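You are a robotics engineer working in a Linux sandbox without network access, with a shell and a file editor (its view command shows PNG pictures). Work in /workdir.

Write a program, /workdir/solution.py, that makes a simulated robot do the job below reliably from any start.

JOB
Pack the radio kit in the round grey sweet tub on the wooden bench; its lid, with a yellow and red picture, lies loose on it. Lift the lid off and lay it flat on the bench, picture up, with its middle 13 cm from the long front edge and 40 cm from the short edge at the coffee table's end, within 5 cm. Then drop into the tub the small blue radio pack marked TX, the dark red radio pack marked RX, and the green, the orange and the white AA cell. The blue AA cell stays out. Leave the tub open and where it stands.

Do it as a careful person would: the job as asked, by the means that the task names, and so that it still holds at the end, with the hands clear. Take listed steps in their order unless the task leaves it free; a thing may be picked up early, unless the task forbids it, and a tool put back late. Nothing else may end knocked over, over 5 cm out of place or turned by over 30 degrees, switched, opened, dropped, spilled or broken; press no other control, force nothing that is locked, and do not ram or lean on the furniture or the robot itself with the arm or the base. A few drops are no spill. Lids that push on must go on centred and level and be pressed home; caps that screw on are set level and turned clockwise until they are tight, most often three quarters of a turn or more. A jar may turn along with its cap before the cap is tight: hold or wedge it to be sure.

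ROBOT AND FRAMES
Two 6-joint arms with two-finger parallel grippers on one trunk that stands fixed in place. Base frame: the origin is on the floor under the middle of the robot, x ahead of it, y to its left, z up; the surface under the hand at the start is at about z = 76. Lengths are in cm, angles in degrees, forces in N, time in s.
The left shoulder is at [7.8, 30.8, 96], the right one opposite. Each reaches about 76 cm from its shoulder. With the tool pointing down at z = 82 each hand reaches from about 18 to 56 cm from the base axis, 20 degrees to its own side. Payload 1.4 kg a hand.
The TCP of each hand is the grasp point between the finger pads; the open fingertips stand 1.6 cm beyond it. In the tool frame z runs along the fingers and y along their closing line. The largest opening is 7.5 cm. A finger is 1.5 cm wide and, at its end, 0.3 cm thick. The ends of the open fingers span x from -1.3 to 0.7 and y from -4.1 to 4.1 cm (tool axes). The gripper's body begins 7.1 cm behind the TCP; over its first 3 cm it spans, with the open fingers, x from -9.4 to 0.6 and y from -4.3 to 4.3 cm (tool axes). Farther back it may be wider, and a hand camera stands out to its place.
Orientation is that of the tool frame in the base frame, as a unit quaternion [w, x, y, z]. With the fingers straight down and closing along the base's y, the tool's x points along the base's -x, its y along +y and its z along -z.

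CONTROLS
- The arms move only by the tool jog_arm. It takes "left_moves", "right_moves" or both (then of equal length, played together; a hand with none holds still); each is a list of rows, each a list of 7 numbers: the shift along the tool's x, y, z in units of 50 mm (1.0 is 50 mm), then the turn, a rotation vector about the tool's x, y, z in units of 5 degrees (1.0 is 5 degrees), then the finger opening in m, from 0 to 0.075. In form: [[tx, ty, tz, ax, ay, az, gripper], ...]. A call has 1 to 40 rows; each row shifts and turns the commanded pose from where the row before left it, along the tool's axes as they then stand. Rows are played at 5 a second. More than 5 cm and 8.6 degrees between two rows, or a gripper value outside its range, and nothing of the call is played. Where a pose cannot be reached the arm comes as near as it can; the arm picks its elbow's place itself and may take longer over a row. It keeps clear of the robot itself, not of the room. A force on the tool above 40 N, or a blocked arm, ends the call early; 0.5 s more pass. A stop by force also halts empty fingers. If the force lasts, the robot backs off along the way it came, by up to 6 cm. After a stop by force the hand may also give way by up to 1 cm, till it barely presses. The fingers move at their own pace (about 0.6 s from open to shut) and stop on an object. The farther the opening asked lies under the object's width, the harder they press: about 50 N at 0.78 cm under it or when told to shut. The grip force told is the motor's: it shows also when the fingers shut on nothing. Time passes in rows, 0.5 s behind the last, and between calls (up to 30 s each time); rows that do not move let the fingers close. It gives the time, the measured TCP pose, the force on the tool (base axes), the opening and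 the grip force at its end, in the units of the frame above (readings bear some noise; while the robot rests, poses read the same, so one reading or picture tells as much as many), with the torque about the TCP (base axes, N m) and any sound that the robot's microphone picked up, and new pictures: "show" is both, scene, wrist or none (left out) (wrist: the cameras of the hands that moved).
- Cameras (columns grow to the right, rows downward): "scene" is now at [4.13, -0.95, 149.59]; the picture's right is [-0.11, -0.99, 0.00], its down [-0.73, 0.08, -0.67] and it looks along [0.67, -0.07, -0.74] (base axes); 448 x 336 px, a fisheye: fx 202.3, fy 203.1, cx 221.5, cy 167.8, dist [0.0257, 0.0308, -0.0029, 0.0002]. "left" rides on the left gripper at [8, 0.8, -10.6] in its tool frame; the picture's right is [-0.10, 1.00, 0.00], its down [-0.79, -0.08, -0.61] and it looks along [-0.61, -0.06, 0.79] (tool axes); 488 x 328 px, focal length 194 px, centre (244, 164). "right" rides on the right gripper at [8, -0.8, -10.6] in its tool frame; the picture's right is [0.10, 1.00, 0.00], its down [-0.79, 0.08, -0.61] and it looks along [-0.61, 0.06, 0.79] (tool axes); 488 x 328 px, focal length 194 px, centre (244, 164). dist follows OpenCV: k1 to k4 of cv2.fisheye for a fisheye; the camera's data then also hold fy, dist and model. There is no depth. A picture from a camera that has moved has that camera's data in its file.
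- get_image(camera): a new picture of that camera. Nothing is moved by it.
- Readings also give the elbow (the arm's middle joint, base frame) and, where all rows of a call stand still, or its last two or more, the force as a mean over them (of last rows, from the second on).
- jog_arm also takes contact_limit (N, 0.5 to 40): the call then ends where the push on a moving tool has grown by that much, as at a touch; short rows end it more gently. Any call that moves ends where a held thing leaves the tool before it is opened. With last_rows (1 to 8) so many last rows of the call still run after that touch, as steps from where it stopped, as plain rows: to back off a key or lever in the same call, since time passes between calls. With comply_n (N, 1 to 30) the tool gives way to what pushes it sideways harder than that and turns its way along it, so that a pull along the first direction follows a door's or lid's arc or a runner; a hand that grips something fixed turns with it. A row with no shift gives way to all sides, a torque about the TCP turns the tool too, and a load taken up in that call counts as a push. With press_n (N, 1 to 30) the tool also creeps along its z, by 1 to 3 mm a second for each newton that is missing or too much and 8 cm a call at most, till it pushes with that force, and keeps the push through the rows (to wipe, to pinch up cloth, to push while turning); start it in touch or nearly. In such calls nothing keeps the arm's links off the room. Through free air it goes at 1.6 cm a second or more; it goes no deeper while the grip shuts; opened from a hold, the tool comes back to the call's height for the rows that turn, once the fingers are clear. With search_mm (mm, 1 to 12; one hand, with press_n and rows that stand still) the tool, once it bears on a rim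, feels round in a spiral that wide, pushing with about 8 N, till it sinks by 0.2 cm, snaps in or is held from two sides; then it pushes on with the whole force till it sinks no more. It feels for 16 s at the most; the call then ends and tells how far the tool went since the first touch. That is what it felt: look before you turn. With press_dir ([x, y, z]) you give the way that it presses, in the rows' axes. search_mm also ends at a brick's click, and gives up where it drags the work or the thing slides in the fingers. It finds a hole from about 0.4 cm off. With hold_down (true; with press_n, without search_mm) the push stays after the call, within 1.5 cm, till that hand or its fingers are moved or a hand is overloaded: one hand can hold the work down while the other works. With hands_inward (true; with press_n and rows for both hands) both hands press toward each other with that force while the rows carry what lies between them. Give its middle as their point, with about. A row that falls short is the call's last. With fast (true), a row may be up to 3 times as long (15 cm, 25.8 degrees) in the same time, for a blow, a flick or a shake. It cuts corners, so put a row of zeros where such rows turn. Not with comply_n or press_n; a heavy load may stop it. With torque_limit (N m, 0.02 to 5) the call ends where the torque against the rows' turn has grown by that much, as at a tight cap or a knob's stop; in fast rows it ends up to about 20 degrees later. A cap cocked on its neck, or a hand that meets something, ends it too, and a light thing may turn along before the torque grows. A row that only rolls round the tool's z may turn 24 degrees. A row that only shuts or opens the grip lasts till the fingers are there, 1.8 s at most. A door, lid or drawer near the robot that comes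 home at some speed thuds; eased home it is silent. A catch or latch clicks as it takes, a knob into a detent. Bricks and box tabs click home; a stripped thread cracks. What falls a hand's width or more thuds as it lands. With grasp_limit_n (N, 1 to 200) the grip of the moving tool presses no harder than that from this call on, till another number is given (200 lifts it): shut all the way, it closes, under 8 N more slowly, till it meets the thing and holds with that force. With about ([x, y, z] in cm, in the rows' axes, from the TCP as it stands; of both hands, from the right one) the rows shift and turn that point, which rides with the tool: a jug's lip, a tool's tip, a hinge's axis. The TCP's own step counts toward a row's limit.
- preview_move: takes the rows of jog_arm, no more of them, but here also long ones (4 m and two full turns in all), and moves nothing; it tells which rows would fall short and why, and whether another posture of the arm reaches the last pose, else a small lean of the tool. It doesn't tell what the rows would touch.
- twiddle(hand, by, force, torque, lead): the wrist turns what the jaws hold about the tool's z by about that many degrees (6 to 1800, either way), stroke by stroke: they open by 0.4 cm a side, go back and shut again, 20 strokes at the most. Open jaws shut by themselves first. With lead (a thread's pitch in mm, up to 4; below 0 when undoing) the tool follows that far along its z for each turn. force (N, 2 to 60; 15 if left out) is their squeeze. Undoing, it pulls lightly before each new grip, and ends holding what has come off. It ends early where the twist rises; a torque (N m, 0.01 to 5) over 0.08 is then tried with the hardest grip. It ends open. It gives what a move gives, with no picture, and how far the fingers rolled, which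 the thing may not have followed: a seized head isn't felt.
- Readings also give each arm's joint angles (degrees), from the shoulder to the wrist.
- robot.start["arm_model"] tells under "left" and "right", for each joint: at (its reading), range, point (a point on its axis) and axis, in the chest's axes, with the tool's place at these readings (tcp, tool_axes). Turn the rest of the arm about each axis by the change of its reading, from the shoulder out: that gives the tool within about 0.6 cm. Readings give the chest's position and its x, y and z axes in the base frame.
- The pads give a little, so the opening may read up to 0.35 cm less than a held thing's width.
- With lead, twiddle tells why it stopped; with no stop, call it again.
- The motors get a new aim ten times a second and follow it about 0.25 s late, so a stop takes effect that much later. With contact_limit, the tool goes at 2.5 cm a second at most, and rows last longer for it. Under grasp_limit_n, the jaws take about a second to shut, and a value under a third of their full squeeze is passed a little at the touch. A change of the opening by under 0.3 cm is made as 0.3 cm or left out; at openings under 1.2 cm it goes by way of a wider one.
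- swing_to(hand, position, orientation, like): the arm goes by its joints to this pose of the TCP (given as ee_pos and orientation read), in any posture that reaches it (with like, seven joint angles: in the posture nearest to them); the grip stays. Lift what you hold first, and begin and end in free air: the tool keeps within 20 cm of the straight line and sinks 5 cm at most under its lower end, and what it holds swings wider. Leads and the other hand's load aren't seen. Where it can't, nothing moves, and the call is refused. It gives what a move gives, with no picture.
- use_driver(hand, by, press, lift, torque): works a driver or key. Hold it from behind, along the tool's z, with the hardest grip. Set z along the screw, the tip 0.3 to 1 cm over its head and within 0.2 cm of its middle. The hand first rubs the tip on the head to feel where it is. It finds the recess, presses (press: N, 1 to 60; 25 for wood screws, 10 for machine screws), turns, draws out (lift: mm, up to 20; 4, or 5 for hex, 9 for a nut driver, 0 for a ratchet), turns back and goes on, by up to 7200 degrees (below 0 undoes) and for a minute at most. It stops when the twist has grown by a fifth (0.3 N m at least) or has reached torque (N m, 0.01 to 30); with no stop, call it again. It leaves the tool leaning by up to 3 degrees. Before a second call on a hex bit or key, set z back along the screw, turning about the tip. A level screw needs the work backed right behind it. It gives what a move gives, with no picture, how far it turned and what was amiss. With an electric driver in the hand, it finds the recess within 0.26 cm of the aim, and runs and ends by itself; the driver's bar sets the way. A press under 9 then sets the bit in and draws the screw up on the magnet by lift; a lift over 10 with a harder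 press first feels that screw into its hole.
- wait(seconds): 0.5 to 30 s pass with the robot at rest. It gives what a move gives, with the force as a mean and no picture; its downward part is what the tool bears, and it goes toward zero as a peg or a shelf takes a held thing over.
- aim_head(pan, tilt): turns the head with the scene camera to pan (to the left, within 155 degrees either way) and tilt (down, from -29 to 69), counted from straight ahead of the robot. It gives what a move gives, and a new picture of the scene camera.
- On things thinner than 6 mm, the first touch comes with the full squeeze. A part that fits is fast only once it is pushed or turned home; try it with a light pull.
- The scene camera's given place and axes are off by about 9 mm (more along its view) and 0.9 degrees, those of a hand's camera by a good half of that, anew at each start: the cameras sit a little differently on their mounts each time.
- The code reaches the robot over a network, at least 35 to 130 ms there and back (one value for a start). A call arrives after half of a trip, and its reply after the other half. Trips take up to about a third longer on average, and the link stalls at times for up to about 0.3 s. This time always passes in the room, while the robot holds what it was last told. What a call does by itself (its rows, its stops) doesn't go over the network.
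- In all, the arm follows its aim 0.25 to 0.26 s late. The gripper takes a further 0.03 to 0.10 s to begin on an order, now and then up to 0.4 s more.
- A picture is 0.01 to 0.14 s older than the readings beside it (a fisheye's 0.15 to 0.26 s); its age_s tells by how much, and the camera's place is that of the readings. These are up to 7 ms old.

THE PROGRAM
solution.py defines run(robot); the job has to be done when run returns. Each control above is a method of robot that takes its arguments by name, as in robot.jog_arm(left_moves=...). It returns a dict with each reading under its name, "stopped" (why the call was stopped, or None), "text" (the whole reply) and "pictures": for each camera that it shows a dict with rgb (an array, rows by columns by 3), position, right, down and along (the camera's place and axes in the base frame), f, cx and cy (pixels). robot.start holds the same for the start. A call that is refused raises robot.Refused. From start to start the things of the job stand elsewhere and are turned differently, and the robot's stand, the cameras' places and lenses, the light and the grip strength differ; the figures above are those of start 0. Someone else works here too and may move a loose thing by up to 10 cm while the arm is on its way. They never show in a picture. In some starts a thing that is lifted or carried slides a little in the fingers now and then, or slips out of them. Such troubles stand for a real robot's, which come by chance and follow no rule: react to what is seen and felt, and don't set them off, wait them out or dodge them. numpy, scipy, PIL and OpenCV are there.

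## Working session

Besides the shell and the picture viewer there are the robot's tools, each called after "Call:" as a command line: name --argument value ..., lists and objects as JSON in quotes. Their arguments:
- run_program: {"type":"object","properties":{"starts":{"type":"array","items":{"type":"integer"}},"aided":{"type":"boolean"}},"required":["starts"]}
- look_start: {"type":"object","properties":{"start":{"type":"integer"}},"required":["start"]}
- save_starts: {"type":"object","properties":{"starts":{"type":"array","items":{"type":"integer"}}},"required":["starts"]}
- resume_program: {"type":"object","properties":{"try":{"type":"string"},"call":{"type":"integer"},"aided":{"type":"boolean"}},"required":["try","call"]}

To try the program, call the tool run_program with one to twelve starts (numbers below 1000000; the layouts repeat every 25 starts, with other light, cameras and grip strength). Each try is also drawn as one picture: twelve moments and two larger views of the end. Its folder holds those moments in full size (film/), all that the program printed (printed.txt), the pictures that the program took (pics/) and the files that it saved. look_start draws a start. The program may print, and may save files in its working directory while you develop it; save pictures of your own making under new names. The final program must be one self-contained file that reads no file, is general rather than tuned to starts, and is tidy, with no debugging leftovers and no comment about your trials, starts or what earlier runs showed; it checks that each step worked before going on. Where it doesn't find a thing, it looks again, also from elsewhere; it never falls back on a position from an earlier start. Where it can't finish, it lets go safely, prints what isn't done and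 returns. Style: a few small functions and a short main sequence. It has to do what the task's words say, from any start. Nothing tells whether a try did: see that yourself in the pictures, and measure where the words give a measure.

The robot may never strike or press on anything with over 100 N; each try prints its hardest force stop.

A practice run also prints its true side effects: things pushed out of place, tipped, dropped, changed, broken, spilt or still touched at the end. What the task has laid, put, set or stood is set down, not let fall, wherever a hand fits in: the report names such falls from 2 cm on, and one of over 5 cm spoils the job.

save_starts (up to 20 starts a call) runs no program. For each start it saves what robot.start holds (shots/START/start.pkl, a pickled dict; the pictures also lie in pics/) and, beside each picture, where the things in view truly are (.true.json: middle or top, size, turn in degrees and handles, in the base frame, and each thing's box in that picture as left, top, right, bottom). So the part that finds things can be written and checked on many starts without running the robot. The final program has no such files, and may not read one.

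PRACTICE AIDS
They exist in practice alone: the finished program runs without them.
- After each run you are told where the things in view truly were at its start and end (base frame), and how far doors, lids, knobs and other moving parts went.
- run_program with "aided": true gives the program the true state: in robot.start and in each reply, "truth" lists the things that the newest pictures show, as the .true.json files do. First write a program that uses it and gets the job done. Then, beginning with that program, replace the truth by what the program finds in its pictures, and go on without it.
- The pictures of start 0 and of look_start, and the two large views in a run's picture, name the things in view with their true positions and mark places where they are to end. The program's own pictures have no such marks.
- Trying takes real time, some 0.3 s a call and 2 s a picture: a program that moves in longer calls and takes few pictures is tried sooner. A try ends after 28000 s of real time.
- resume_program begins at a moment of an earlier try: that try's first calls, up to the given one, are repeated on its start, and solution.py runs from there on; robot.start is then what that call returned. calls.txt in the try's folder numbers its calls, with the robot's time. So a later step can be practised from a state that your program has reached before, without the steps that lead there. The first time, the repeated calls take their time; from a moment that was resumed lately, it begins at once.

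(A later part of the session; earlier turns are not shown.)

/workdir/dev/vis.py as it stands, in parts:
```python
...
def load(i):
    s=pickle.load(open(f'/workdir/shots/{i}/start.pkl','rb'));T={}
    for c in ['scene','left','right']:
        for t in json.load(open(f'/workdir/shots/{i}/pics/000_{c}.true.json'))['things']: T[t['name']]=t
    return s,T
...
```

Call:
run_program --starts '[105,106,107,108,109,110,111,112]'

```text
start 105: the program ran to its end; ended at 236 s after 165 calls; force stops 0; side effects: none; picture: runs/030_start105/film.png
truly, at the start (base frame, cm): sweet tub lid middle [40.7, 4.0, 81.3], turned -90.0 degrees; green AA cell middle [28.9, -32.8, 76.7], turned 15.0 degrees; sweet tub middle [43.0, 5.0, 78.5], turned -90.0 degrees; orange AA cell middle [45.1, -32.8, 76.7], turned -142.0 degrees; white AA cell middle [36.5, -30.1, 76.7], turned -21.0 degrees; radio receiver middle [43.5, -12.0, 77.3], turned -90.0 degrees; radio transmitter middle [31.5, -12.0, 77.3], turned -90.0 degrees; cable test button middle [58.6, 42.0, 80.5], slid to -0.0 (shut 0.0, open 0.2); copy button middle [57.4, -17.1, 79.9], slid to -0.0 (shut 0.0, open 0.2); tone generator power switch middle [58.4, 26.7, 80.4], turned to -12.0 degrees (shut -12.0, open 12.0); cable tester power switch middle [59.9, 53.1, 80.6], turned to -12.0 degrees (shut -12.0, open 12.0); backup drive power switch middle [59.6, -14.2, 80.0], turned to -12.0 degrees (shut -12.0, open 12.0); card backup drive middle [59.5, -17.5, 77.8], turned -101.0 degrees; red memory card middle [61.3, -17.9, 79.5], turned -101.0 degrees; pitch knob middle [59.6, 22.5, 80.9], turned to 135.0 degrees (shut 0.0, open 270.0); cell test button middle [62.0, -31.4, 78.5], slid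 to -0.0 (shut 0.0, open 0.2)
truly, at the end (base frame, cm): sweet tub lid middle [40.3, 31.4, 76.2], turned -89.0 degrees; test bench top [63.5, -5.0, 76.0], turned -90.0 degrees; sweet tub middle [43.0, 5.0, 78.5], turned -90.0 degrees; radio receiver middle [43.3, 4.5, 77.7], turned -41.0 degrees; radio transmitter middle [40.2, 7.6, 77.7], turned -44.0 degrees; blue AA cell middle [58.0, -45.8, 76.7], turned -55.0 degrees; clear adapter pack middle [61.5, -57.5, 76.8], turned -99.0 degrees; cell test button middle [62.0, -31.4, 78.5], slid to -0.0 (shut 0.0, open 0.2); sponge middle [61.5, -69.0, 77.6]; cell tester middle [63.5, -29.5, 77.6], turned -80.0 degrees
truly, parts that move: cable test button slides from 0 (shut) to 2 (open) mm: -0 at the start, -0 to -0 on the way, -0 at the end; copy button slides from 0 (shut) to 2 (open) mm: -0 at the start, -0 to -0 on the way, -0 at the end; tone generator power switch turns from -12 (shut) to 12 (open) degrees: -12 at the start, -12 to -12 on the way, -12 at the end; cable tester power switch turns from -12 (shut) to 12 (open) degrees: -12 at the start, -12 to -12 on the way, -12 at the end; backup drive power switch turns from -12 (shut) to 12 (open) degrees: -12 at the start, -12 to -12 on the way, -12 at the end; pitch knob turns from 0 (shut) to 270 (open) degrees: 135 at the start, 135 to 135 on the way, 135 at the end; cell test button slides from 0 (shut) to 2 (open) mm: -0 at the start, -0 to -0 on the way, -0 at the end; erase button slides from 0 (shut) to 2 (open) mm: -0 at the start, -0 to -0 on the way, -0 at the end
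The kit is packed and the lid lies at its place.

start 106: the program ran to its end; ended at 231 s after 153 calls; force stops 0; side effects: none; picture: runs/030_start106/film.png
truly, at the start (base frame, cm): sweet tub lid middle [45.7, 4.0, 81.3], turned -90.0 degrees; green AA cell middle [42.7, -20.4, 76.7], turned -27.0 degrees; sweet tub middle [48.0, 5.0, 78.5], turned -90.0 degrees; orange AA cell middle [57.0, -28.6, 76.7], turned 77.0 degrees; white AA cell middle [46.5, -27.5, 76.7], turned -173.0 degrees; radio receiver middle [48.5, -12.0, 77.3], turned -90.0 degrees; radio transmitter middle [36.5, -12.0, 77.3], turned -90.0 degrees; copy button middle [62.4, -17.1, 79.9], slid to -0.0 (shut 0.0, open 0.2); backup drive power switch middle [64.6, -14.2, 80.0], turned to -12.0 degrees (shut -12.0, open 12.0); card backup drive middle [64.5, -17.5, 77.8], turned -101.0 degrees; red memory card middle [66.3, -17.9, 79.5], turned -101.0 degrees; cable test button middle [63.6, 42.0, 80.5], slid to -0.0 (shut 0.0, open 0.2); erase button middle [64.4, -7.3, 80.5], slid to -0.0 (shut 0.0, open 0.2); stop button middle [64.0, -4.7, 80.5], slid to -0.0 (shut 0.0, open 0.2); cell test button middle [67.0, -31.4, 78.5], slid to -0.0 (shut 0.0, open 0.2); record button middle [63.6, -2.1, 80.5], slid to -0.0 (shut 0.0, open 0.2)
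truly, at the end (base frame, cm): sweet tub lid middle [45.5, 28.4, 76.2], turned -90.0 degrees; sweet tub middle [48.0, 5.0, 78.5], turned -90.0 degrees; orange AA cell middle [51.8, 3.2, 77.1], turned 130.0 degrees; radio receiver middle [47.8, 4.4, 77.7], turned -46.0 degrees; radio transmitter middle [45.2, 7.7, 77.7], turned -50.0 degrees; blue AA cell middle [63.0, -45.8, 76.7], turned -55.0 degrees; clear adapter pack middle [66.5, -57.5, 76.8], turned -99.0 degrees
truly, parts that move: copy button slides from 0 (shut) to 2 (open) mm: -0 at the start, -0 to -0 on the way, -0 at the end; backup drive power switch turns from -12 (shut) to 12 (open) degrees: -12 at the start, -12 to -12 on the way, -12 at the end; cable test button slides from 0 (shut) to 2 (open) mm: -0 at the start, -0 to -0 on the way, -0 at the end; erase button slides from 0 (shut) to 2 (open) mm: -0 at the start, -0 to -0 on the way, -0 at the end; stop button slides from 0 (shut) to 2 (open) mm: -0 at the start, -0 to -0 on the way, -0 at the end; cell test button slides from 0 (shut) to 2 (open) mm: -0 at the start, -0 to -0 on the way, -0 at the end; record button slides from 0 (shut) to 2 (open) mm: -0 at the start, -0 to -0 on the way, -0 at the end; recorder power switch turns from -12 (shut) to 12 (open) degrees: -12 at the start, -12 to -12 on the way, -12 at the end
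The kit is packed and the lid lies at its place.

start 107: the program ran to its end; ended at 231 s after 163 calls; force stops 0; side effects: none; picture: runs/030_start107/film.png
truly, at the start (base frame, cm): sweet tub lid middle [40.7, 4.0, 81.3], turned -90.0 degrees; green AA cell middle [28.6, -18.1, 76.7], turned -37.0 degrees; sweet tub middle [43.0, 5.0, 78.5], turned -90.0 degrees; orange AA cell middle [43.2, -24.9, 76.7], turned 134.0 degrees; white AA cell middle [37.5, -33.3, 76.7], turned 106.0 degrees; radio receiver middle [43.5, -12.0, 77.3], turned -90.0 degrees; radio transmitter middle [31.5, -12.0, 77.3], turned -90.0 degrees; radio transmitter power button middle [28.4, -12.0, 78.7], slid to -0.0 (shut 0.0, open 0.2); copy button middle [57.4, -17.1, 79.9], slid to -0.0 (shut 0.0, open 0.2); cable test button middle [58.6, 42.0, 80.5], slid to -0.0 (shut 0.0, open 0.2); backup drive power switch middle [59.6, -14.2, 80.0], turned to -12.0 degrees (shut -12.0, open 12.0); erase button middle [59.4, -7.3, 80.5], slid to -0.0 (shut 0.0, open 0.2); card backup drive middle [59.5, -17.5, 77.8], turned -101.0 degrees; stop button middle [59.0, -4.7, 80.5], slid to -0.0 (shut 0.0, open 0.2); tone generator power switch middle [58.4, 26.7, 80.4], turned to -12.0 degrees (shut -12.0, open 12.0); red memory card middle [61.3, -17.9, 79.5], turned -101.0 degrees
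truly, at the end (base frame, cm): sweet tub lid middle [40.6, 29.4, 76.2], turned -88.0 degrees; test bench top [63.5, -5.0, 76.0], turned -90.0 degrees; sweet tub middle [43.0, 5.0, 78.5], turned -90.0 degrees; white AA cell middle [44.4, 0.5, 78.1], turned 134.0 degrees; radio receiver middle [43.3, 4.7, 78.0], turned 48.0 degrees; radio transmitter middle [39.9, 7.5, 77.7], turned -48.0 degrees; blue AA cell middle [58.0, -45.8, 76.7], turned -55.0 degrees; clear adapter pack middle [61.5, -57.5, 76.8], turned -99.0 degrees; cell test button middle [62.0, -31.4, 78.5], slid to -0.0 (shut 0.0, open 0.2); sponge middle [61.5, -69.0, 77.6]; cell tester middle [63.5, -29.5, 77.6], turned -80.0 degrees
truly, parts that move: radio transmitter power button slides from 0 (shut) to 2 (open) mm: -0 at the start, -0 to -0 on the way, -0 at the end; copy button slides from 0 (shut) to 2 (open) mm: -0 at the start, -0 to -0 on the way, -0 at the end; cable test button slides from 0 (shut) to 2 (open) mm: -0 at the start, -0 to -0 on the way, -0 at the end; backup drive power switch turns from -12 (shut) to 12 (open) degrees: -12 at the start, -12 to -12 on the way, -12 at the end; erase button slides from 0 (shut) to 2 (open) mm: -0 at the start, -0 to -0 on the way, -0 at the end; stop button slides from 0 (shut) to 2 (open) mm: -0 at the start, -0 to -0 on the way, -0 at the end; tone generator power switch turns from -12 (shut) to 12 (open) degrees: -12 at the start, -12 to -12 on the way, -12 at the end; record button slides from 0 (shut) to 2 (open) mm: -0 at the start, -0 to -0 on the way, -0 at the end
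The kit is packed and the lid lies at its place.

start 108: the program ran to its end; ended at 222 s after 160 calls; force stops 0; side effects: none; picture: runs/030_start108/film.png
truly, at the start (base frame, cm): sweet tub lid middle [45.7, -1.0, 81.3], turned -90.0 degrees; green AA cell middle [37.0, -31.4, 76.7], turned -124.0 degrees; sweet tub middle [48.0, 0.0, 78.5], turned -90.0 degrees; orange AA cell middle [49.3, -32.2, 76.7], turned 155.0 degrees; white AA cell middle [44.1, -38.5, 76.7], turned 66.0 degrees; radio receiver middle [48.5, -17.0, 77.3], turned -90.0 degrees; radio transmitter middle [36.5, -17.0, 77.3], turned -90.0 degrees; copy button middle [62.4, -22.1, 79.9], slid to -0.0 (shut 0.0, open 0.2); cable test button middle [63.6, 37.0, 80.5], slid to -0.0 (shut 0.0, open 0.2); backup drive power switch middle [64.6, -19.2, 80.0], turned to -12.0 degrees (shut -12.0, open 12.0); cable tester power switch middle [64.9, 48.1, 80.6], turned to -12.0 degrees (shut -12.0, open 12.0); erase button middle [64.4, -12.3, 80.5], slid to -0.0 (shut 0.0, open 0.2); card backup drive middle [64.5, -22.5, 77.8], turned -101.0 degrees; stop button middle [64.0, -9.7, 80.5], slid to -0.0 (shut 0.0, open 0.2); red memory card middle [66.3, -22.9, 79.5], turned -101.0 degrees; tone generator power switch middle [63.4, 21.7, 80.4], turned to -12.0 degrees (shut -12.0, open 12.0)
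truly, at the end (base frame, cm): sweet tub lid middle [44.6, 26.7, 76.2], turned -90.0 degrees; sweet tub middle [48.0, 0.0, 78.5], turned -90.0 degrees; radio receiver middle [48.5, -0.1, 77.7], turned -56.0 degrees; radio transmitter middle [46.5, 3.5, 77.7], turned -62.0 degrees; blue AA cell middle [63.0, -50.8, 76.7], turned -55.0 degrees; clear adapter pack middle [66.5, -62.5, 76.8], turned -99.0 degrees; cell test button middle [67.0, -36.4, 78.5], slid to -0.0 (shut 0.0, open 0.2)
truly, parts that move: copy button slides from 0 (shut) to 2 (open) mm: -0 at the start, -0 to -0 on the way, -0 at the end; cable test button slides from 0 (shut) to 2 (open) mm: -0 at the start, -0 to -0 on the way, -0 at the end; backup drive power switch turns from -12 (shut) to 12 (open) degrees: -12 at the start, -12 to -12 on the way, -12 at the end; cable tester power switch turns from -12 (shut) to 12 (open) degrees: -12 at the start, -12 to -12 on the way, -12 at the end; erase button slides from 0 (shut) to 2 (open) mm: -0 at the start, -0 to -0 on the way, -0 at the end; stop button slides from 0 (shut) to 2 (open) mm: -0 at the start, -0 to -0 on the way, -0 at the end; tone generator power switch turns from -12 (shut) to 12 (open) degrees: -12 at the start, -12 to -12 on the way, -12 at the end; record button slides from 0 (shut) to 2 (open) mm: -0 at the start, -0 to -0 on the way, -0 at the end
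The kit is packed and the lid lies at its place.

start 109: the program ran to its end; ended at 213 s after 149 calls; force stops 0; side effects: none; picture: runs/030_start109/film.png
truly, at the start (base frame, cm): sweet tub lid middle [45.7, 4.0, 81.3], turned -90.0 degrees; green AA cell middle [49.7, -26.8, 76.7], turned -121.0 degrees; sweet tub middle [48.0, 5.0, 78.5], turned -90.0 degrees; orange AA cell middle [43.0, -23.6, 76.7], turned 57.0 degrees; white AA cell middle [34.9, -17.1, 76.7], turned 75.0 degrees; radio receiver middle [48.5, -12.0, 77.3], turned -90.0 degrees; radio transmitter middle [36.5, -12.0, 77.3], turned -90.0 degrees; backup drive power switch middle [64.6, -14.2, 80.0], turned to -12.0 degrees (shut -12.0, open 12.0); card backup drive middle [64.5, -17.5, 77.8], turned -101.0 degrees; cable test button middle [63.6, 42.0, 80.5], slid to -0.0 (shut 0.0, open 0.2); red memory card middle [66.3, -17.9, 79.5], turned -101.0 degrees; erase button middle [64.4, -7.3, 80.5], slid to -0.0 (shut 0.0, open 0.2); stop button middle [64.0, -4.7, 80.5], slid to -0.0 (shut 0.0, open 0.2); cable tester power switch middle [64.9, 53.1, 80.6], turned to -12.0 degrees (shut -12.0, open 12.0); tone generator power switch middle [63.4, 26.7, 80.4], turned to -12.0 degrees (shut -12.0, open 12.0); cell tester middle [68.5, -29.5, 77.6], turned -80.0 degrees
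truly, at the end (base frame, cm): sweet tub lid middle [45.5, 28.5, 76.2], turned -90.0 degrees; test bench top [68.5, -5.0, 76.0], turned -90.0 degrees; sweet tub middle [48.0, 5.0, 78.5], turned -90.0 degrees; radio receiver middle [49.1, 5.0, 77.7], turned -48.0 degrees; radio transmitter middle [45.8, 8.0, 77.7], turned -49.0 degrees; blue AA cell middle [63.0, -45.8, 76.7], turned -55.0 degrees; clear adapter pack middle [66.5, -57.5, 76.8], turned -99.0 degrees
truly, parts that move: backup drive power switch turns from -12 (shut) to 12 (open) degrees: -12 at the start, -12 to -12 on the way, -12 at the end; cable test button slides from 0 (shut) to 2 (open) mm: -0 at the start, -0 to -0 on the way, -0 at the end; erase button slides from 0 (shut) to 2 (open) mm: -0 at the start, -0 to -0 on the way, -0 at the end; stop button slides from 0 (shut) to 2 (open) mm: -0 at the start, -0 to -0 on the way, -0 at the end; cable tester power switch turns from -12 (shut) to 12 (open) degrees: -12 at the start, -12 to -12 on the way, -12 at the end; tone generator power switch turns from -12 (shut) to 12 (open) degrees: -12 at the start, -12 to -12 on the way, -12 at the end; copy button slides from 0 (shut) to 2 (open) mm: -0 at the start, -0 to -0 on the way, -0 at the end; radio transmitter power button slides from 0 (shut) to 2 (open) mm: -0 at the start, -0 to -0 on the way, -0 at the end
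The kit is packed and the lid lies at its place.

start 110: the program ran to its end; ended at 267 s after 180 calls; force stops 0; side effects: none; picture: runs/030_start110/film.png
truly, at the start (base frame, cm): sweet tub lid middle [40.7, -1.0, 81.3], turned -90.0 degrees; green AA cell middle [29.6, -25.3, 76.7], turned 98.0 degrees; sweet tub middle [43.0, 0.0, 78.5], turned -90.0 degrees; orange AA cell middle [50.7, -33.1, 76.7], turned 98.0 degrees; white AA cell middle [31.7, -33.3, 76.7], turned -114.0 degrees; radio receiver middle [43.5, -17.0, 77.3], turned -90.0 degrees; radio transmitter middle [31.5, -17.0, 77.3], turned -90.0 degrees; radio transmitter power button middle [28.4, -17.0, 78.7], slid to -0.0 (shut 0.0, open 0.2); copy button middle [57.4, -22.1, 79.9], slid to -0.0 (shut 0.0, open 0.2); backup drive power switch middle [59.6, -19.2, 80.0], turned to -12.0 degrees (shut -12.0, open 12.0); cable test button middle [58.6, 37.0, 80.5], slid to -0.0 (shut 0.0, open 0.2); card backup drive middle [59.5, -22.5, 77.8], turned -101.0 degrees; erase button middle [59.4, -12.3, 80.5], slid to -0.0 (shut 0.0, open 0.2); red memory card middle [61.3, -22.9, 79.5], turned -101.0 degrees; stop button middle [59.0, -9.7, 80.5], slid to -0.0 (shut 0.0, open 0.2); cable tester power switch middle [59.9, 48.1, 80.6], turned to -12.0 degrees (shut -12.0, open 12.0)
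truly, at the end (base frame, cm): sweet tub lid middle [40.7, 25.1, 76.2], turned -90.0 degrees; sweet tub middle [42.8, 0.3, 78.5], turned -92.0 degrees; orange AA cell middle [43.8, -2.9, 77.1], turned 129.0 degrees; white AA cell middle [45.5, -3.6, 77.1], turned -50.0 degrees; radio receiver middle [41.3, -1.1, 78.0], turned -133.0 degrees; radio transmitter middle [39.7, 2.5, 77.7], turned -52.0 degrees; blue AA cell middle [58.0, -50.8, 76.7], turned -55.0 degrees; cell test button middle [62.0, -36.4, 78.5], slid to -0.0 (shut 0.0, open 0.2); clear adapter pack middle [61.5, -62.5, 76.8], turned -99.0 degrees; cell tester middle [63.5, -34.5, 77.6], turned -80.0 degrees; copy button middle [57.4, -22.1, 79.9], slid to -0.0 (shut 0.0, open 0.2); card backup drive middle [59.5, -22.5, 77.8], turned -101.0 degrees; red memory card middle [61.3, -22.9, 79.5], turned -101.0 degrees
truly, parts that move: radio transmitter power button slides from 0 (shut) to 2 (open) mm: -0 at the start, -0 to -0 on the way, -0 at the end; copy button slides from 0 (shut) to 2 (open) mm: -0 at the start, -0 to -0 on the way, -0 at the end; backup drive power switch turns from -12 (shut) to 12 (open) degrees: -12 at the start, -12 to -12 on the way, -12 at the end; cable test button slides from 0 (shut) to 2 (open) mm: -0 at the start, -0 to -0 on the way, -0 at the end; erase button slides from 0 (shut) to 2 (open) mm: -0 at the start, -0 to -0 on the way, -0 at the end; stop button slides from 0 (shut) to 2 (open) mm: -0 at the start, -0 to -0 on the way, -0 at the end; cable tester power switch turns from -12 (shut) to 12 (open) degrees: -12 at the start, -12 to -12 on the way, -12 at the end; record button slides from 0 (shut) to 2 (open) mm: -0 at the start, -0 to -0 on the way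, -0 at the end
The kit is packed and the lid lies at its place.

start 111: the program ran to its end; ended at 252 s after 179 calls; force stops 0; side effects: none; picture: runs/030_start111/film.png
truly, at the start (base frame, cm): sweet tub lid middle [45.7, 4.0, 81.3], turned -90.0 degrees; green AA cell middle [36.5, -32.7, 76.7], turned 149.0 degrees; sweet tub middle [48.0, 5.0, 78.5], turned -90.0 degrees; white AA cell middle [51.6, -29.9, 76.7], turned -32.0 degrees; radio receiver middle [48.5, -12.0, 77.3], turned -90.0 degrees; radio transmitter middle [36.5, -12.0, 77.3], turned -90.0 degrees; radio transmitter power button middle [33.4, -12.0, 78.7], slid to -0.0 (shut 0.0, open 0.2); backup drive power switch middle [64.6, -14.2, 80.0], turned to -12.0 degrees (shut -12.0, open 12.0); card backup drive middle [64.5, -17.5, 77.8], turned -101.0 degrees; cable test button middle [63.6, 42.0, 80.5], slid to -0.0 (shut 0.0, open 0.2); red memory card middle [66.3, -17.9, 79.5], turned -101.0 degrees; erase button middle [64.4, -7.3, 80.5], slid to -0.0 (shut 0.0, open 0.2); stop button middle [64.0, -4.7, 80.5], slid to -0.0 (shut 0.0, open 0.2); record button middle [63.6, -2.1, 80.5], slid to -0.0 (shut 0.0, open 0.2); cell test button middle [67.0, -31.4, 78.5], slid to -0.0 (shut 0.0, open 0.2); tone generator power switch middle [63.4, 26.7, 80.4], turned to -12.0 degrees (shut -12.0, open 12.0)
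truly, at the end (base frame, cm): sweet tub lid middle [45.2, 28.3, 76.2], turned -90.0 degrees; test bench top [68.5, -5.0, 76.0], turned -90.0 degrees; sweet tub middle [48.0, 5.0, 78.5], turned -90.0 degrees; radio receiver middle [49.5, 4.9, 78.0], turned 87.0 degrees; radio transmitter middle [47.0, 8.4, 77.7], turned -49.0 degrees; blue AA cell middle [63.0, -45.8, 76.7], turned -55.0 degrees; clear adapter pack middle [66.5, -57.5, 76.8], turned -99.0 degrees
truly, parts that move: radio transmitter power button slides from 0 (shut) to 2 (open) mm: -0 at the start, -0 to -0 on the way, -0 at the end; backup drive power switch turns from -12 (shut) to 12 (open) degrees: -12 at the start, -12 to -12 on the way, -12 at the end; cable test button slides from 0 (shut) to 2 (open) mm: -0 at the start, -0 to -0 on the way, -0 at the end; erase button slides from 0 (shut) to 2 (open) mm: -0 at the start, -0 to -0 on the way, -0 at the end; stop button slides from 0 (shut) to 2 (open) mm: -0 at the start, -0 to -0 on the way, -0 at the end; record button slides from 0 (shut) to 2 (open) mm: -0 at the start, -0 to -0 on the way, -0 at the end; cell test button slides from 0 (shut) to 2 (open) mm: -0 at the start, -0 to -0 on the way, -0 at the end; tone generator power switch turns from -12 (shut) to 12 (open) degrees: -12 at the start, -12 to -12 on the way, -12 at the end
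The kit is packed and the lid lies at its place.

start 112: the program ran to its end; ended at 232 s after 169 calls; force stops 0; side effects: none; picture: runs/030_start112/film.png
truly, at the start (base frame, cm): sweet tub lid middle [45.7, -1.0, 81.3], turned -90.0 degrees; green AA cell middle [42.8, -22.5, 76.7], turned 94.0 degrees; sweet tub middle [48.0, 0.0, 78.5], turned -90.0 degrees; orange AA cell middle [47.6, -37.8, 76.7], turned -18.0 degrees; white AA cell middle [47.0, -28.4, 76.7], turned -155.0 degrees; radio receiver middle [48.5, -17.0, 77.3], turned -90.0 degrees; radio transmitter middle [36.5, -17.0, 77.3], turned -90.0 degrees; backup drive power switch middle [64.6, -19.2, 80.0], turned to -12.0 degrees (shut -12.0, open 12.0); erase button middle [64.4, -12.3, 80.5], slid to -0.0 (shut 0.0, open 0.2); cable test button middle [63.6, 37.0, 80.5], slid to -0.0 (shut 0.0, open 0.2); card backup drive middle [64.5, -22.5, 77.8], turned -101.0 degrees; stop button middle [64.0, -9.7, 80.5], slid to -0.0 (shut 0.0, open 0.2); red memory card middle [66.3, -22.9, 79.5], turned -101.0 degrees; record button middle [63.6, -7.1, 80.5], slid to -0.0 (shut 0.0, open 0.2); cable tester power switch middle [64.9, 48.1, 80.6], turned to -12.0 degrees (shut -12.0, open 12.0); recorder power switch middle [63.3, -4.4, 80.6], turned to -12.0 degrees (shut -12.0, open 12.0)
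truly, at the end (base frame, cm): sweet tub lid middle [45.2, 24.2, 76.2], turned -90.0 degrees; sweet tub middle [48.0, 0.0, 78.5], turned -90.0 degrees; radio receiver middle [54.7, -10.6, 77.3], turned -72.0 degrees; radio transmitter middle [47.1, 3.0, 77.7], turned -58.0 degrees; blue AA cell middle [63.0, -50.8, 76.7], turned -55.0 degrees; clear adapter pack middle [66.5, -62.5, 76.8], turned -99.0 degrees
truly, parts that move: backup drive power switch turns from -12 (shut) to 12 (open) degrees: -12 at the start, -12 to -12 on the way, -12 at the end; erase button slides from 0 (shut) to 2 (open) mm: -0 at the start, -0 to -0 on the way, -0 at the end; cable test button slides from 0 (shut) to 2 (open) mm: -0 at the start, -0 to -0 on the way, -0 at the end; stop button slides from 0 (shut) to 2 (open) mm: -0 at the start, -0 to -0 on the way, -0 at the end; record button slides from 0 (shut) to 2 (open) mm: -0 at the start, -0 to -0 on the way, -0 at the end; cable tester power switch turns from -12 (shut) to 12 (open) degrees: -12 at the start, -12 to -12 on the way, -12 at the end; recorder power switch turns from -12 (shut) to 12 (open) degrees: -12 at the start, -12 to -12 on the way, -12 at the end; copy button slides from 0 (shut) to 2 (open) mm: -0 at the start, -0 to -0 on the way, -0 at the end
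Not done: RX pack
```

View /workdir/runs/030_start112/film.png

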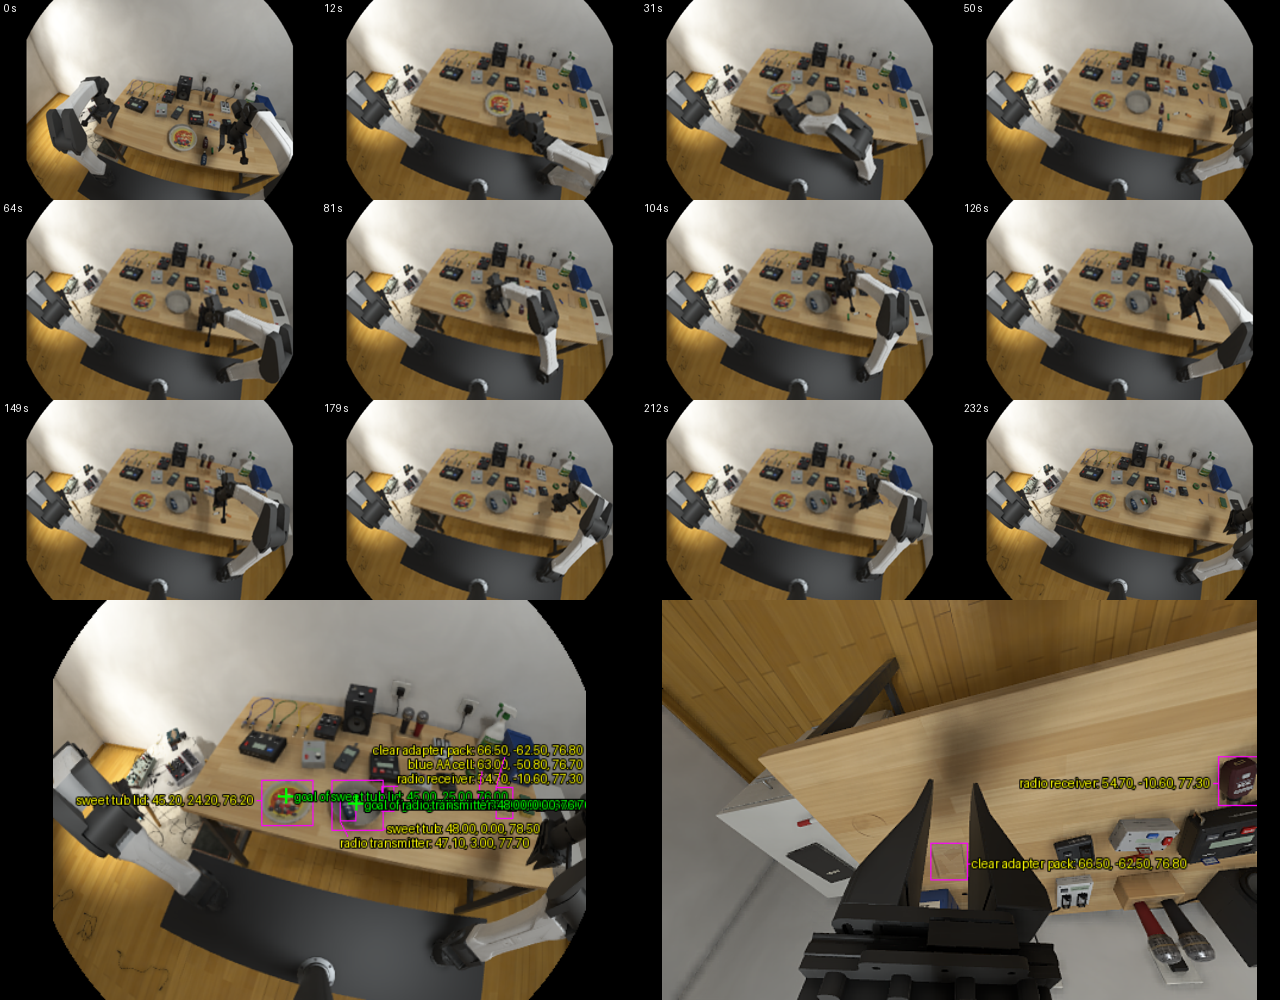

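```bash
cd /workdir/dev && cat last.py seq.py strip.py mk.sh shim.py; ls ../runs/030_start112 ../runs/030_start112/pics | head -120; python seq.py 030
```

```text
# last.py NNN : the last hand-camera picture of each try (the look into the tub)
import sys,glob,cv2,numpy as np
ims=[]
for r in sys.argv[1:]:
  for d in sorted(glob.glob(f'/workdir/runs/{r}*')):
    f=sorted(glob.glob(d+'/pics/*_right.png'))[-1];im=cv2.imread(f)[:200,124:364];im=cv2.resize(np.clip(im*1.5,0,255).astype('u1'),None,fx=1.5,fy=1.5,interpolation=cv2.INTER_CUBIC)
    cv2.putText(im,d.split('/')[-1],(3,14),0,.5,(0,0,255));ims.append(im)
while len(ims)%4:ims.append(ims[0]*0)
cv2.imwrite('/tmp/m2.png',np.vstack([np.hstack(ims[k:k+4]) for k in range(0,len(ims),4)]))
# seq.py NNN : per try, the hand pictures as L(ookout) c(lose) T(ub) with the number of moves before each
import sys,glob,json,re,numpy as np
for d in sorted(glob.glob(f'/workdir/runs/{sys.argv[1]}*')):
    calls=[l.split()[-1] for l in open(d+'/calls.txt') if l.strip() and l[0].isdigit()]
    fs=sorted(glob.glob(d+'/pics/*_right.json'))[1:];gaps=[];n=0;heads=0;lid=[]
    for c in calls:
        if c=='get_image':gaps.append(n);lid.append(heads<2);n=0
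        elif c=='aim_head':heads+=1
        else:n+=1
    P=[(json.load(open(f)),g,f[-14:-11]) for f,g,l in zip(fs,gaps,lid) if not l];tub=np.array(P[0][0]['position']);out=''
    for p,g,k in P:
        q=np.array(p['position']);t='T' if np.linalg.norm(q-tub)<5.5 else 'L' if q[2]>102.5 else 'c'
        out+=(f' [{k}:{g}]L' if t=='L' and out[-1:]=='c' else ' L' if t=='L' else t)
    print(d[-8:],'heads',heads,out)
import cv2,glob,sys,numpy as np
rows=[]
for a in sys.argv[1:]:
    r,lo,n=a.split(':');fs=[f for f in sorted(glob.glob(f'/workdir/runs/{r}/pics/*_right.png')) if int(f[-13:-10])>=int(lo)][:int(n)];ims=[]
    for f in fs:
        im=cv2.resize(cv2.imread(f)[:230,104:384],(168,138));cv2.putText(im,r[-3:]+' '+f[-13:-10],(3,12),0,.4,(0,0,255));ims.append(im)
    rows.append(np.hstack(ims+[ims[0]*0]*(9-len(ims))))
cv2.imwrite('/tmp/m1.png',np.vstack(rows))
#!/bin/bash
# mk.sh [final] [extra.py]
cd /workdir/dev
if [ "$1" = final ]; then cp prog.py ../solution.py; else cat prog.py shim.py $1 > ../solution.py; fi
python -c "import ast;ast.parse(open('/workdir/solution.py').read())" && wc -l ../solution.py


# ======== development shim (not part of the final program)
import pickle as _pk, sys as _sys, time as _time
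np.set_printoptions(precision=2, suppress=True, linewidth=220, legacy='1.25')
_LOG, _T, _OUT, _N = [], {}, [], [0]
def _p(*a): _OUT.append(f'{_N[0]:3d} ' + ' '.join(str(x) for x in a))
class _Robot:
    def __init__(s, r): s.r, s.start, s.Refused = r, r.start, r.Refused; s.note(r.start)
    def note(s, r):
        for t in r.get('truth', []): _T[t['name']] = t
    def __getattr__(s, n):
        def f(**k):
            r = getattr(s.r, n)(**k); _N[0] += 1; s.note(r); s.last = r
            x = [(k, r[k]) for k in r if 'sound' in k or 'hear' in k or 'reach' in k or 'short' in k]
            if r.get('stopped') or x: _p('   !!', r.get('stopped') or '', x or '')
            return r
        return f
def _wrap(name, show):
    f = globals()[name]
    def g(*a, **k):
        r = f(*a, **k); _p(name, show(r, *a, **k)); return r
    globals()[name] = g
_NAMES = dict(zip([i.name for i in ITEMS], ['radio transmitter', 'radio receiver', 'green AA cell', 'orange AA cell', 'white AA cell']))
def _tr(n):
    t = _T.get(_NAMES.get(n, n)); return f"| true {t['centre']} {(t['yaw'] + 180) % 180 - 90:.0f} t{t['tilt']}" if t else ''
def _inhand(s):
    t = _T.get(_NAMES.get(_CUR[0], 'sweet tub lid'))
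    return f"held {((t['centre'] - s.tcp) @ s.axes).round(1)} t{t['tilt']}" if t and s.opening == 0 and s.width > 0.2 else ''
_mv = Hand.move
def _move(s, tcp=None, axes=None, opening=None, step=3.0, within=None, **o):
    t = s.tcp if tcp is None else np.array(tcp, float); n = _N[0]; ok = _mv(s, tcp, axes, opening, step, within, **o); r = s.robot.last
    _p('  mv', _sys._getframe(1).f_code.co_name, 'x%d' % (_N[0] - n), s.tcp, 'err', s.tcp - t, 'w', s.width, 'F', r[s.side + '_ft_force'], '' if ok else 'FAIL', _inhand(s)); return ok
Hand.move = _move
_lk = Hand.look
def _look(s):
    pic = {**s.picture(), "position": s.tcp + s.axes @ s.lens}
    _LOG.append((_N[0], _sys._getframe(1).f_code.co_name, _CUR[0], pic, s.tcp, s.axes, dict(_T))); return View(pic)
Hand.look = _look
_CUR = ['']
_pack = pack
def pack(hand, item, *a, **k):
    _CUR[0] = item.name; _p('=====', item.name); r = _pack(hand, item, *a, **k); _p('packed', r, _tr(item.name)); return r
_wrap('find_lens', lambda r, *a: r)
_wrap('overview', lambda r, *a: f"corner {r[0].corner} goal {r[0].lid_goal} lid {r[1]} tub {r[2]} {_tr('sweet tub lid')} {_tr('sweet tub')}")
_wrap('fit_lid', lambda r, *a: f"{r} {_tr('sweet tub lid')}")
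_wrap('fit_rim', lambda r, *a: f"{r} {_tr('sweet tub')}")
_wrap('pack_middle', lambda r, v, m, y: f"shift {apart(r, m):.1f}")
_wrap('find_item', lambda r, v, i, *a: f"{[(p[0][:2], round(aligned(p[1], 0))) for p in r]} {_tr(i.name)}".replace('array', ''))
_wrap('shows_in_tub', lambda r, v, i, t: f"{r} {_tr(i.name)}")
_wrap('grasp', lambda r, h, i, *a, **k: f"{r} {_tr(i.name)}")
_wrap('put_in', lambda r, h, i, *a: r)
_wrap('lift_lid', lambda r, *a: r)
_run = run
def run(robot):
    try: _run(_Robot(robot))
    finally:
        _pk.dump(_LOG, open('log.pkl', 'wb')); open('trace.txt', 'w').write('\n'.join(_OUT) + '\n')
../runs/030_start112:
calls.txt
film
film.png
pics
printed.txt
solution.py

../runs/030_start112/pics:
000_left.json
000_left.png
000_right.json
000_right.png
000_scene.json
000_scene.png
004_right.json
004_right.png
005_scene.json
005_scene.png
009_right.json
009_right.png
011_right.json
011_right.png
037_scene.json
037_scene.png
041_right.json
041_right.png
043_right.json
043_right.png
045_right.json
045_right.png
048_right.json
048_right.png
050_right.json
050_right.png
058_right.json
058_right.png
068_right.json
068_right.png
070_right.json
070_right.png
072_right.json
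072_right.png
075_right.json
075_right.png
078_right.json
078_right.png
080_right.json
080_right.png
085_right.json
085_right.png
088_right.json
088_right.png
091_right.json
091_right.png
093_right.json
093_right.png
098_right.json
098_right.png
101_right.json
101_right.png
103_right.json
103_right.png
105_right.json
105_right.png
108_right.json
108_right.png
110_right.json
110_right.png
112_right.json
112_right.png
117_right.json
117_right.png
119_right.json
119_right.png
121_right.json
121_right.png
123_right.json
123_right.png
126_right.json
126_right.png
134_right.json
134_right.png
143_right.json
143_right.png
145_right.json
145_right.png
148_right.json
148_right.png
151_right.json
151_right.png
153_right.json
153_right.png
161_right.json
161_right.png
170_right.json
170_right.png
172_right.json
172_right.png
175_right.json
175_right.png
178_right.json
178_right.png
180_right.json
180_right.png
188_right.json
188_right.png
197_right.json
197_right.png
199_scene.json
199_scene.png
start105 heads 3 T LcccTT LcccTT LcccTT Lccc [140:6]LcccTT LcccTT
start106 heads 3 T LcccTT LcccTT LcccTT LccccTT LcccTT
start107 heads 3 T LcccTT Lccc [088:5]LcccTT LcccTT LcccTT LcccTT
start108 heads 3 T LcccTT L Lcc [081:2]LcccTT LcccTT LcccTT LcccTT
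start109 heads 3 T LcccTT LcccTT LcccTT LcccTT LcccTT
start110 heads 3 T LcccTT Lccc [085:5]Lcccc [105:6]LcccTT LcccTT LcccTT LcccTT
start111 heads 3 T LcccTT Lcc [078:2]Lccc [092:5]Lccc [107:6]LcccTT LcccTT LcccTT LcccTT
start112 heads 3 T LcccTT L Lccc [085:3]Lccc [098:3]L Lc [105:1]L LccT LcccTT LcccTT LcccTT
```

```bash
cd /workdir/dev && python - <<'E'
import cv2,glob,numpy as np,json
fs=[f for f in sorted(glob.glob('/workdir/runs/030_start112/pics/*_right.png')) if 68<=int(f[-13:-10])<=112]
ims=[]
for f in fs:
    im=cv2.imread(f);im=cv2.resize(im,None,fx=.8,fy=.8);cv2.putText(im,f[-13:-10],(3,14),0,.5,(0,0,255));ims.append(im)
    print(f[-13:-10],json.load(open(f[:-3]+'json'))['position'])
while len(ims)%4:ims.append(ims[0]*0)
cv2.imwrite('/tmp/m1.png',np.vstack([np.hstack(ims[k:k+4]) for k in range(0,len(ims),4)]))
E
sed -n 55,105p ../runs/030_start112/calls.txt
```

```text
068 [36.25, -10.04, 96.6]
070 [25.47, -26.75, 107.68]
072 [35.36, -30.76, 104.91]
075 [31.65, -17.78, 95.77]
078 [33.0, -18.08, 91.57]
080 [33.84, -18.7, 89.22]
085 [34.9, -16.55, 105.57]
088 [38.4, -17.82, 95.41]
091 [40.8, -17.37, 91.75]
093 [41.98, -17.27, 89.31]
098 [24.29, -41.06, 105.75]
101 [24.75, -12.45, 104.78]
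103 [38.32, -17.89, 96.18]
105 [31.78, -0.87, 102.78]
108 [25.48, -26.3, 107.45]
110 [37.2, -19.58, 96.44]
112 [40.76, -17.92, 91.76]
55 88.9 s jog_arm
56 88.9 s get_image
57 90.8 s jog_arm
58 90.8 s get_image
59 92.7 s jog_arm
60 92.7 s get_image
61 94.2 s jog_arm
62 95.1 s jog_arm
63 95.2 s get_image
64 96.6 s jog_arm
65 96.7 s get_image
66 98.3 s jog_arm
67 99.2 s jog_arm
68 101.8 s jog_arm
69 101.8 s get_image
70 103.5 s jog_arm
71 103.6 s get_image
72 105.0 s jog_arm
73 106.0 s jog_arm
74 106.0 s get_image
75 107.5 s jog_arm
76 107.5 s get_image
77 109.2 s jog_arm
78 110.1 s jog_arm
79 113.5 s jog_arm
80 113.5 s get_image
81 117.0 s jog_arm
82 117.1 s get_image
83 119.5 s jog_arm
84 119.6 s get_image
85 122.5 s jog_arm
86 122.5 s get_image
87 125.5 s jog_arm
88 125.6 s get_image
89 127.8 s jog_arm
90 127.8 s get_image
91 129.5 s jog_arm
92 129.5 s get_image
93 130.8 s jog_arm
94 131.7 s jog_arm
95 133.5 s jog_arm
96 133.5 s get_image
97 136.2 s jog_arm
98 136.3 s get_image
99 137.9 s jog_arm
100 137.9 s get_image
101 139.6 s jog_arm
102 139.6 s get_image
103 141.2 s jog_arm
104 141.2 s get_image
105 143.1 s jog_arm
```

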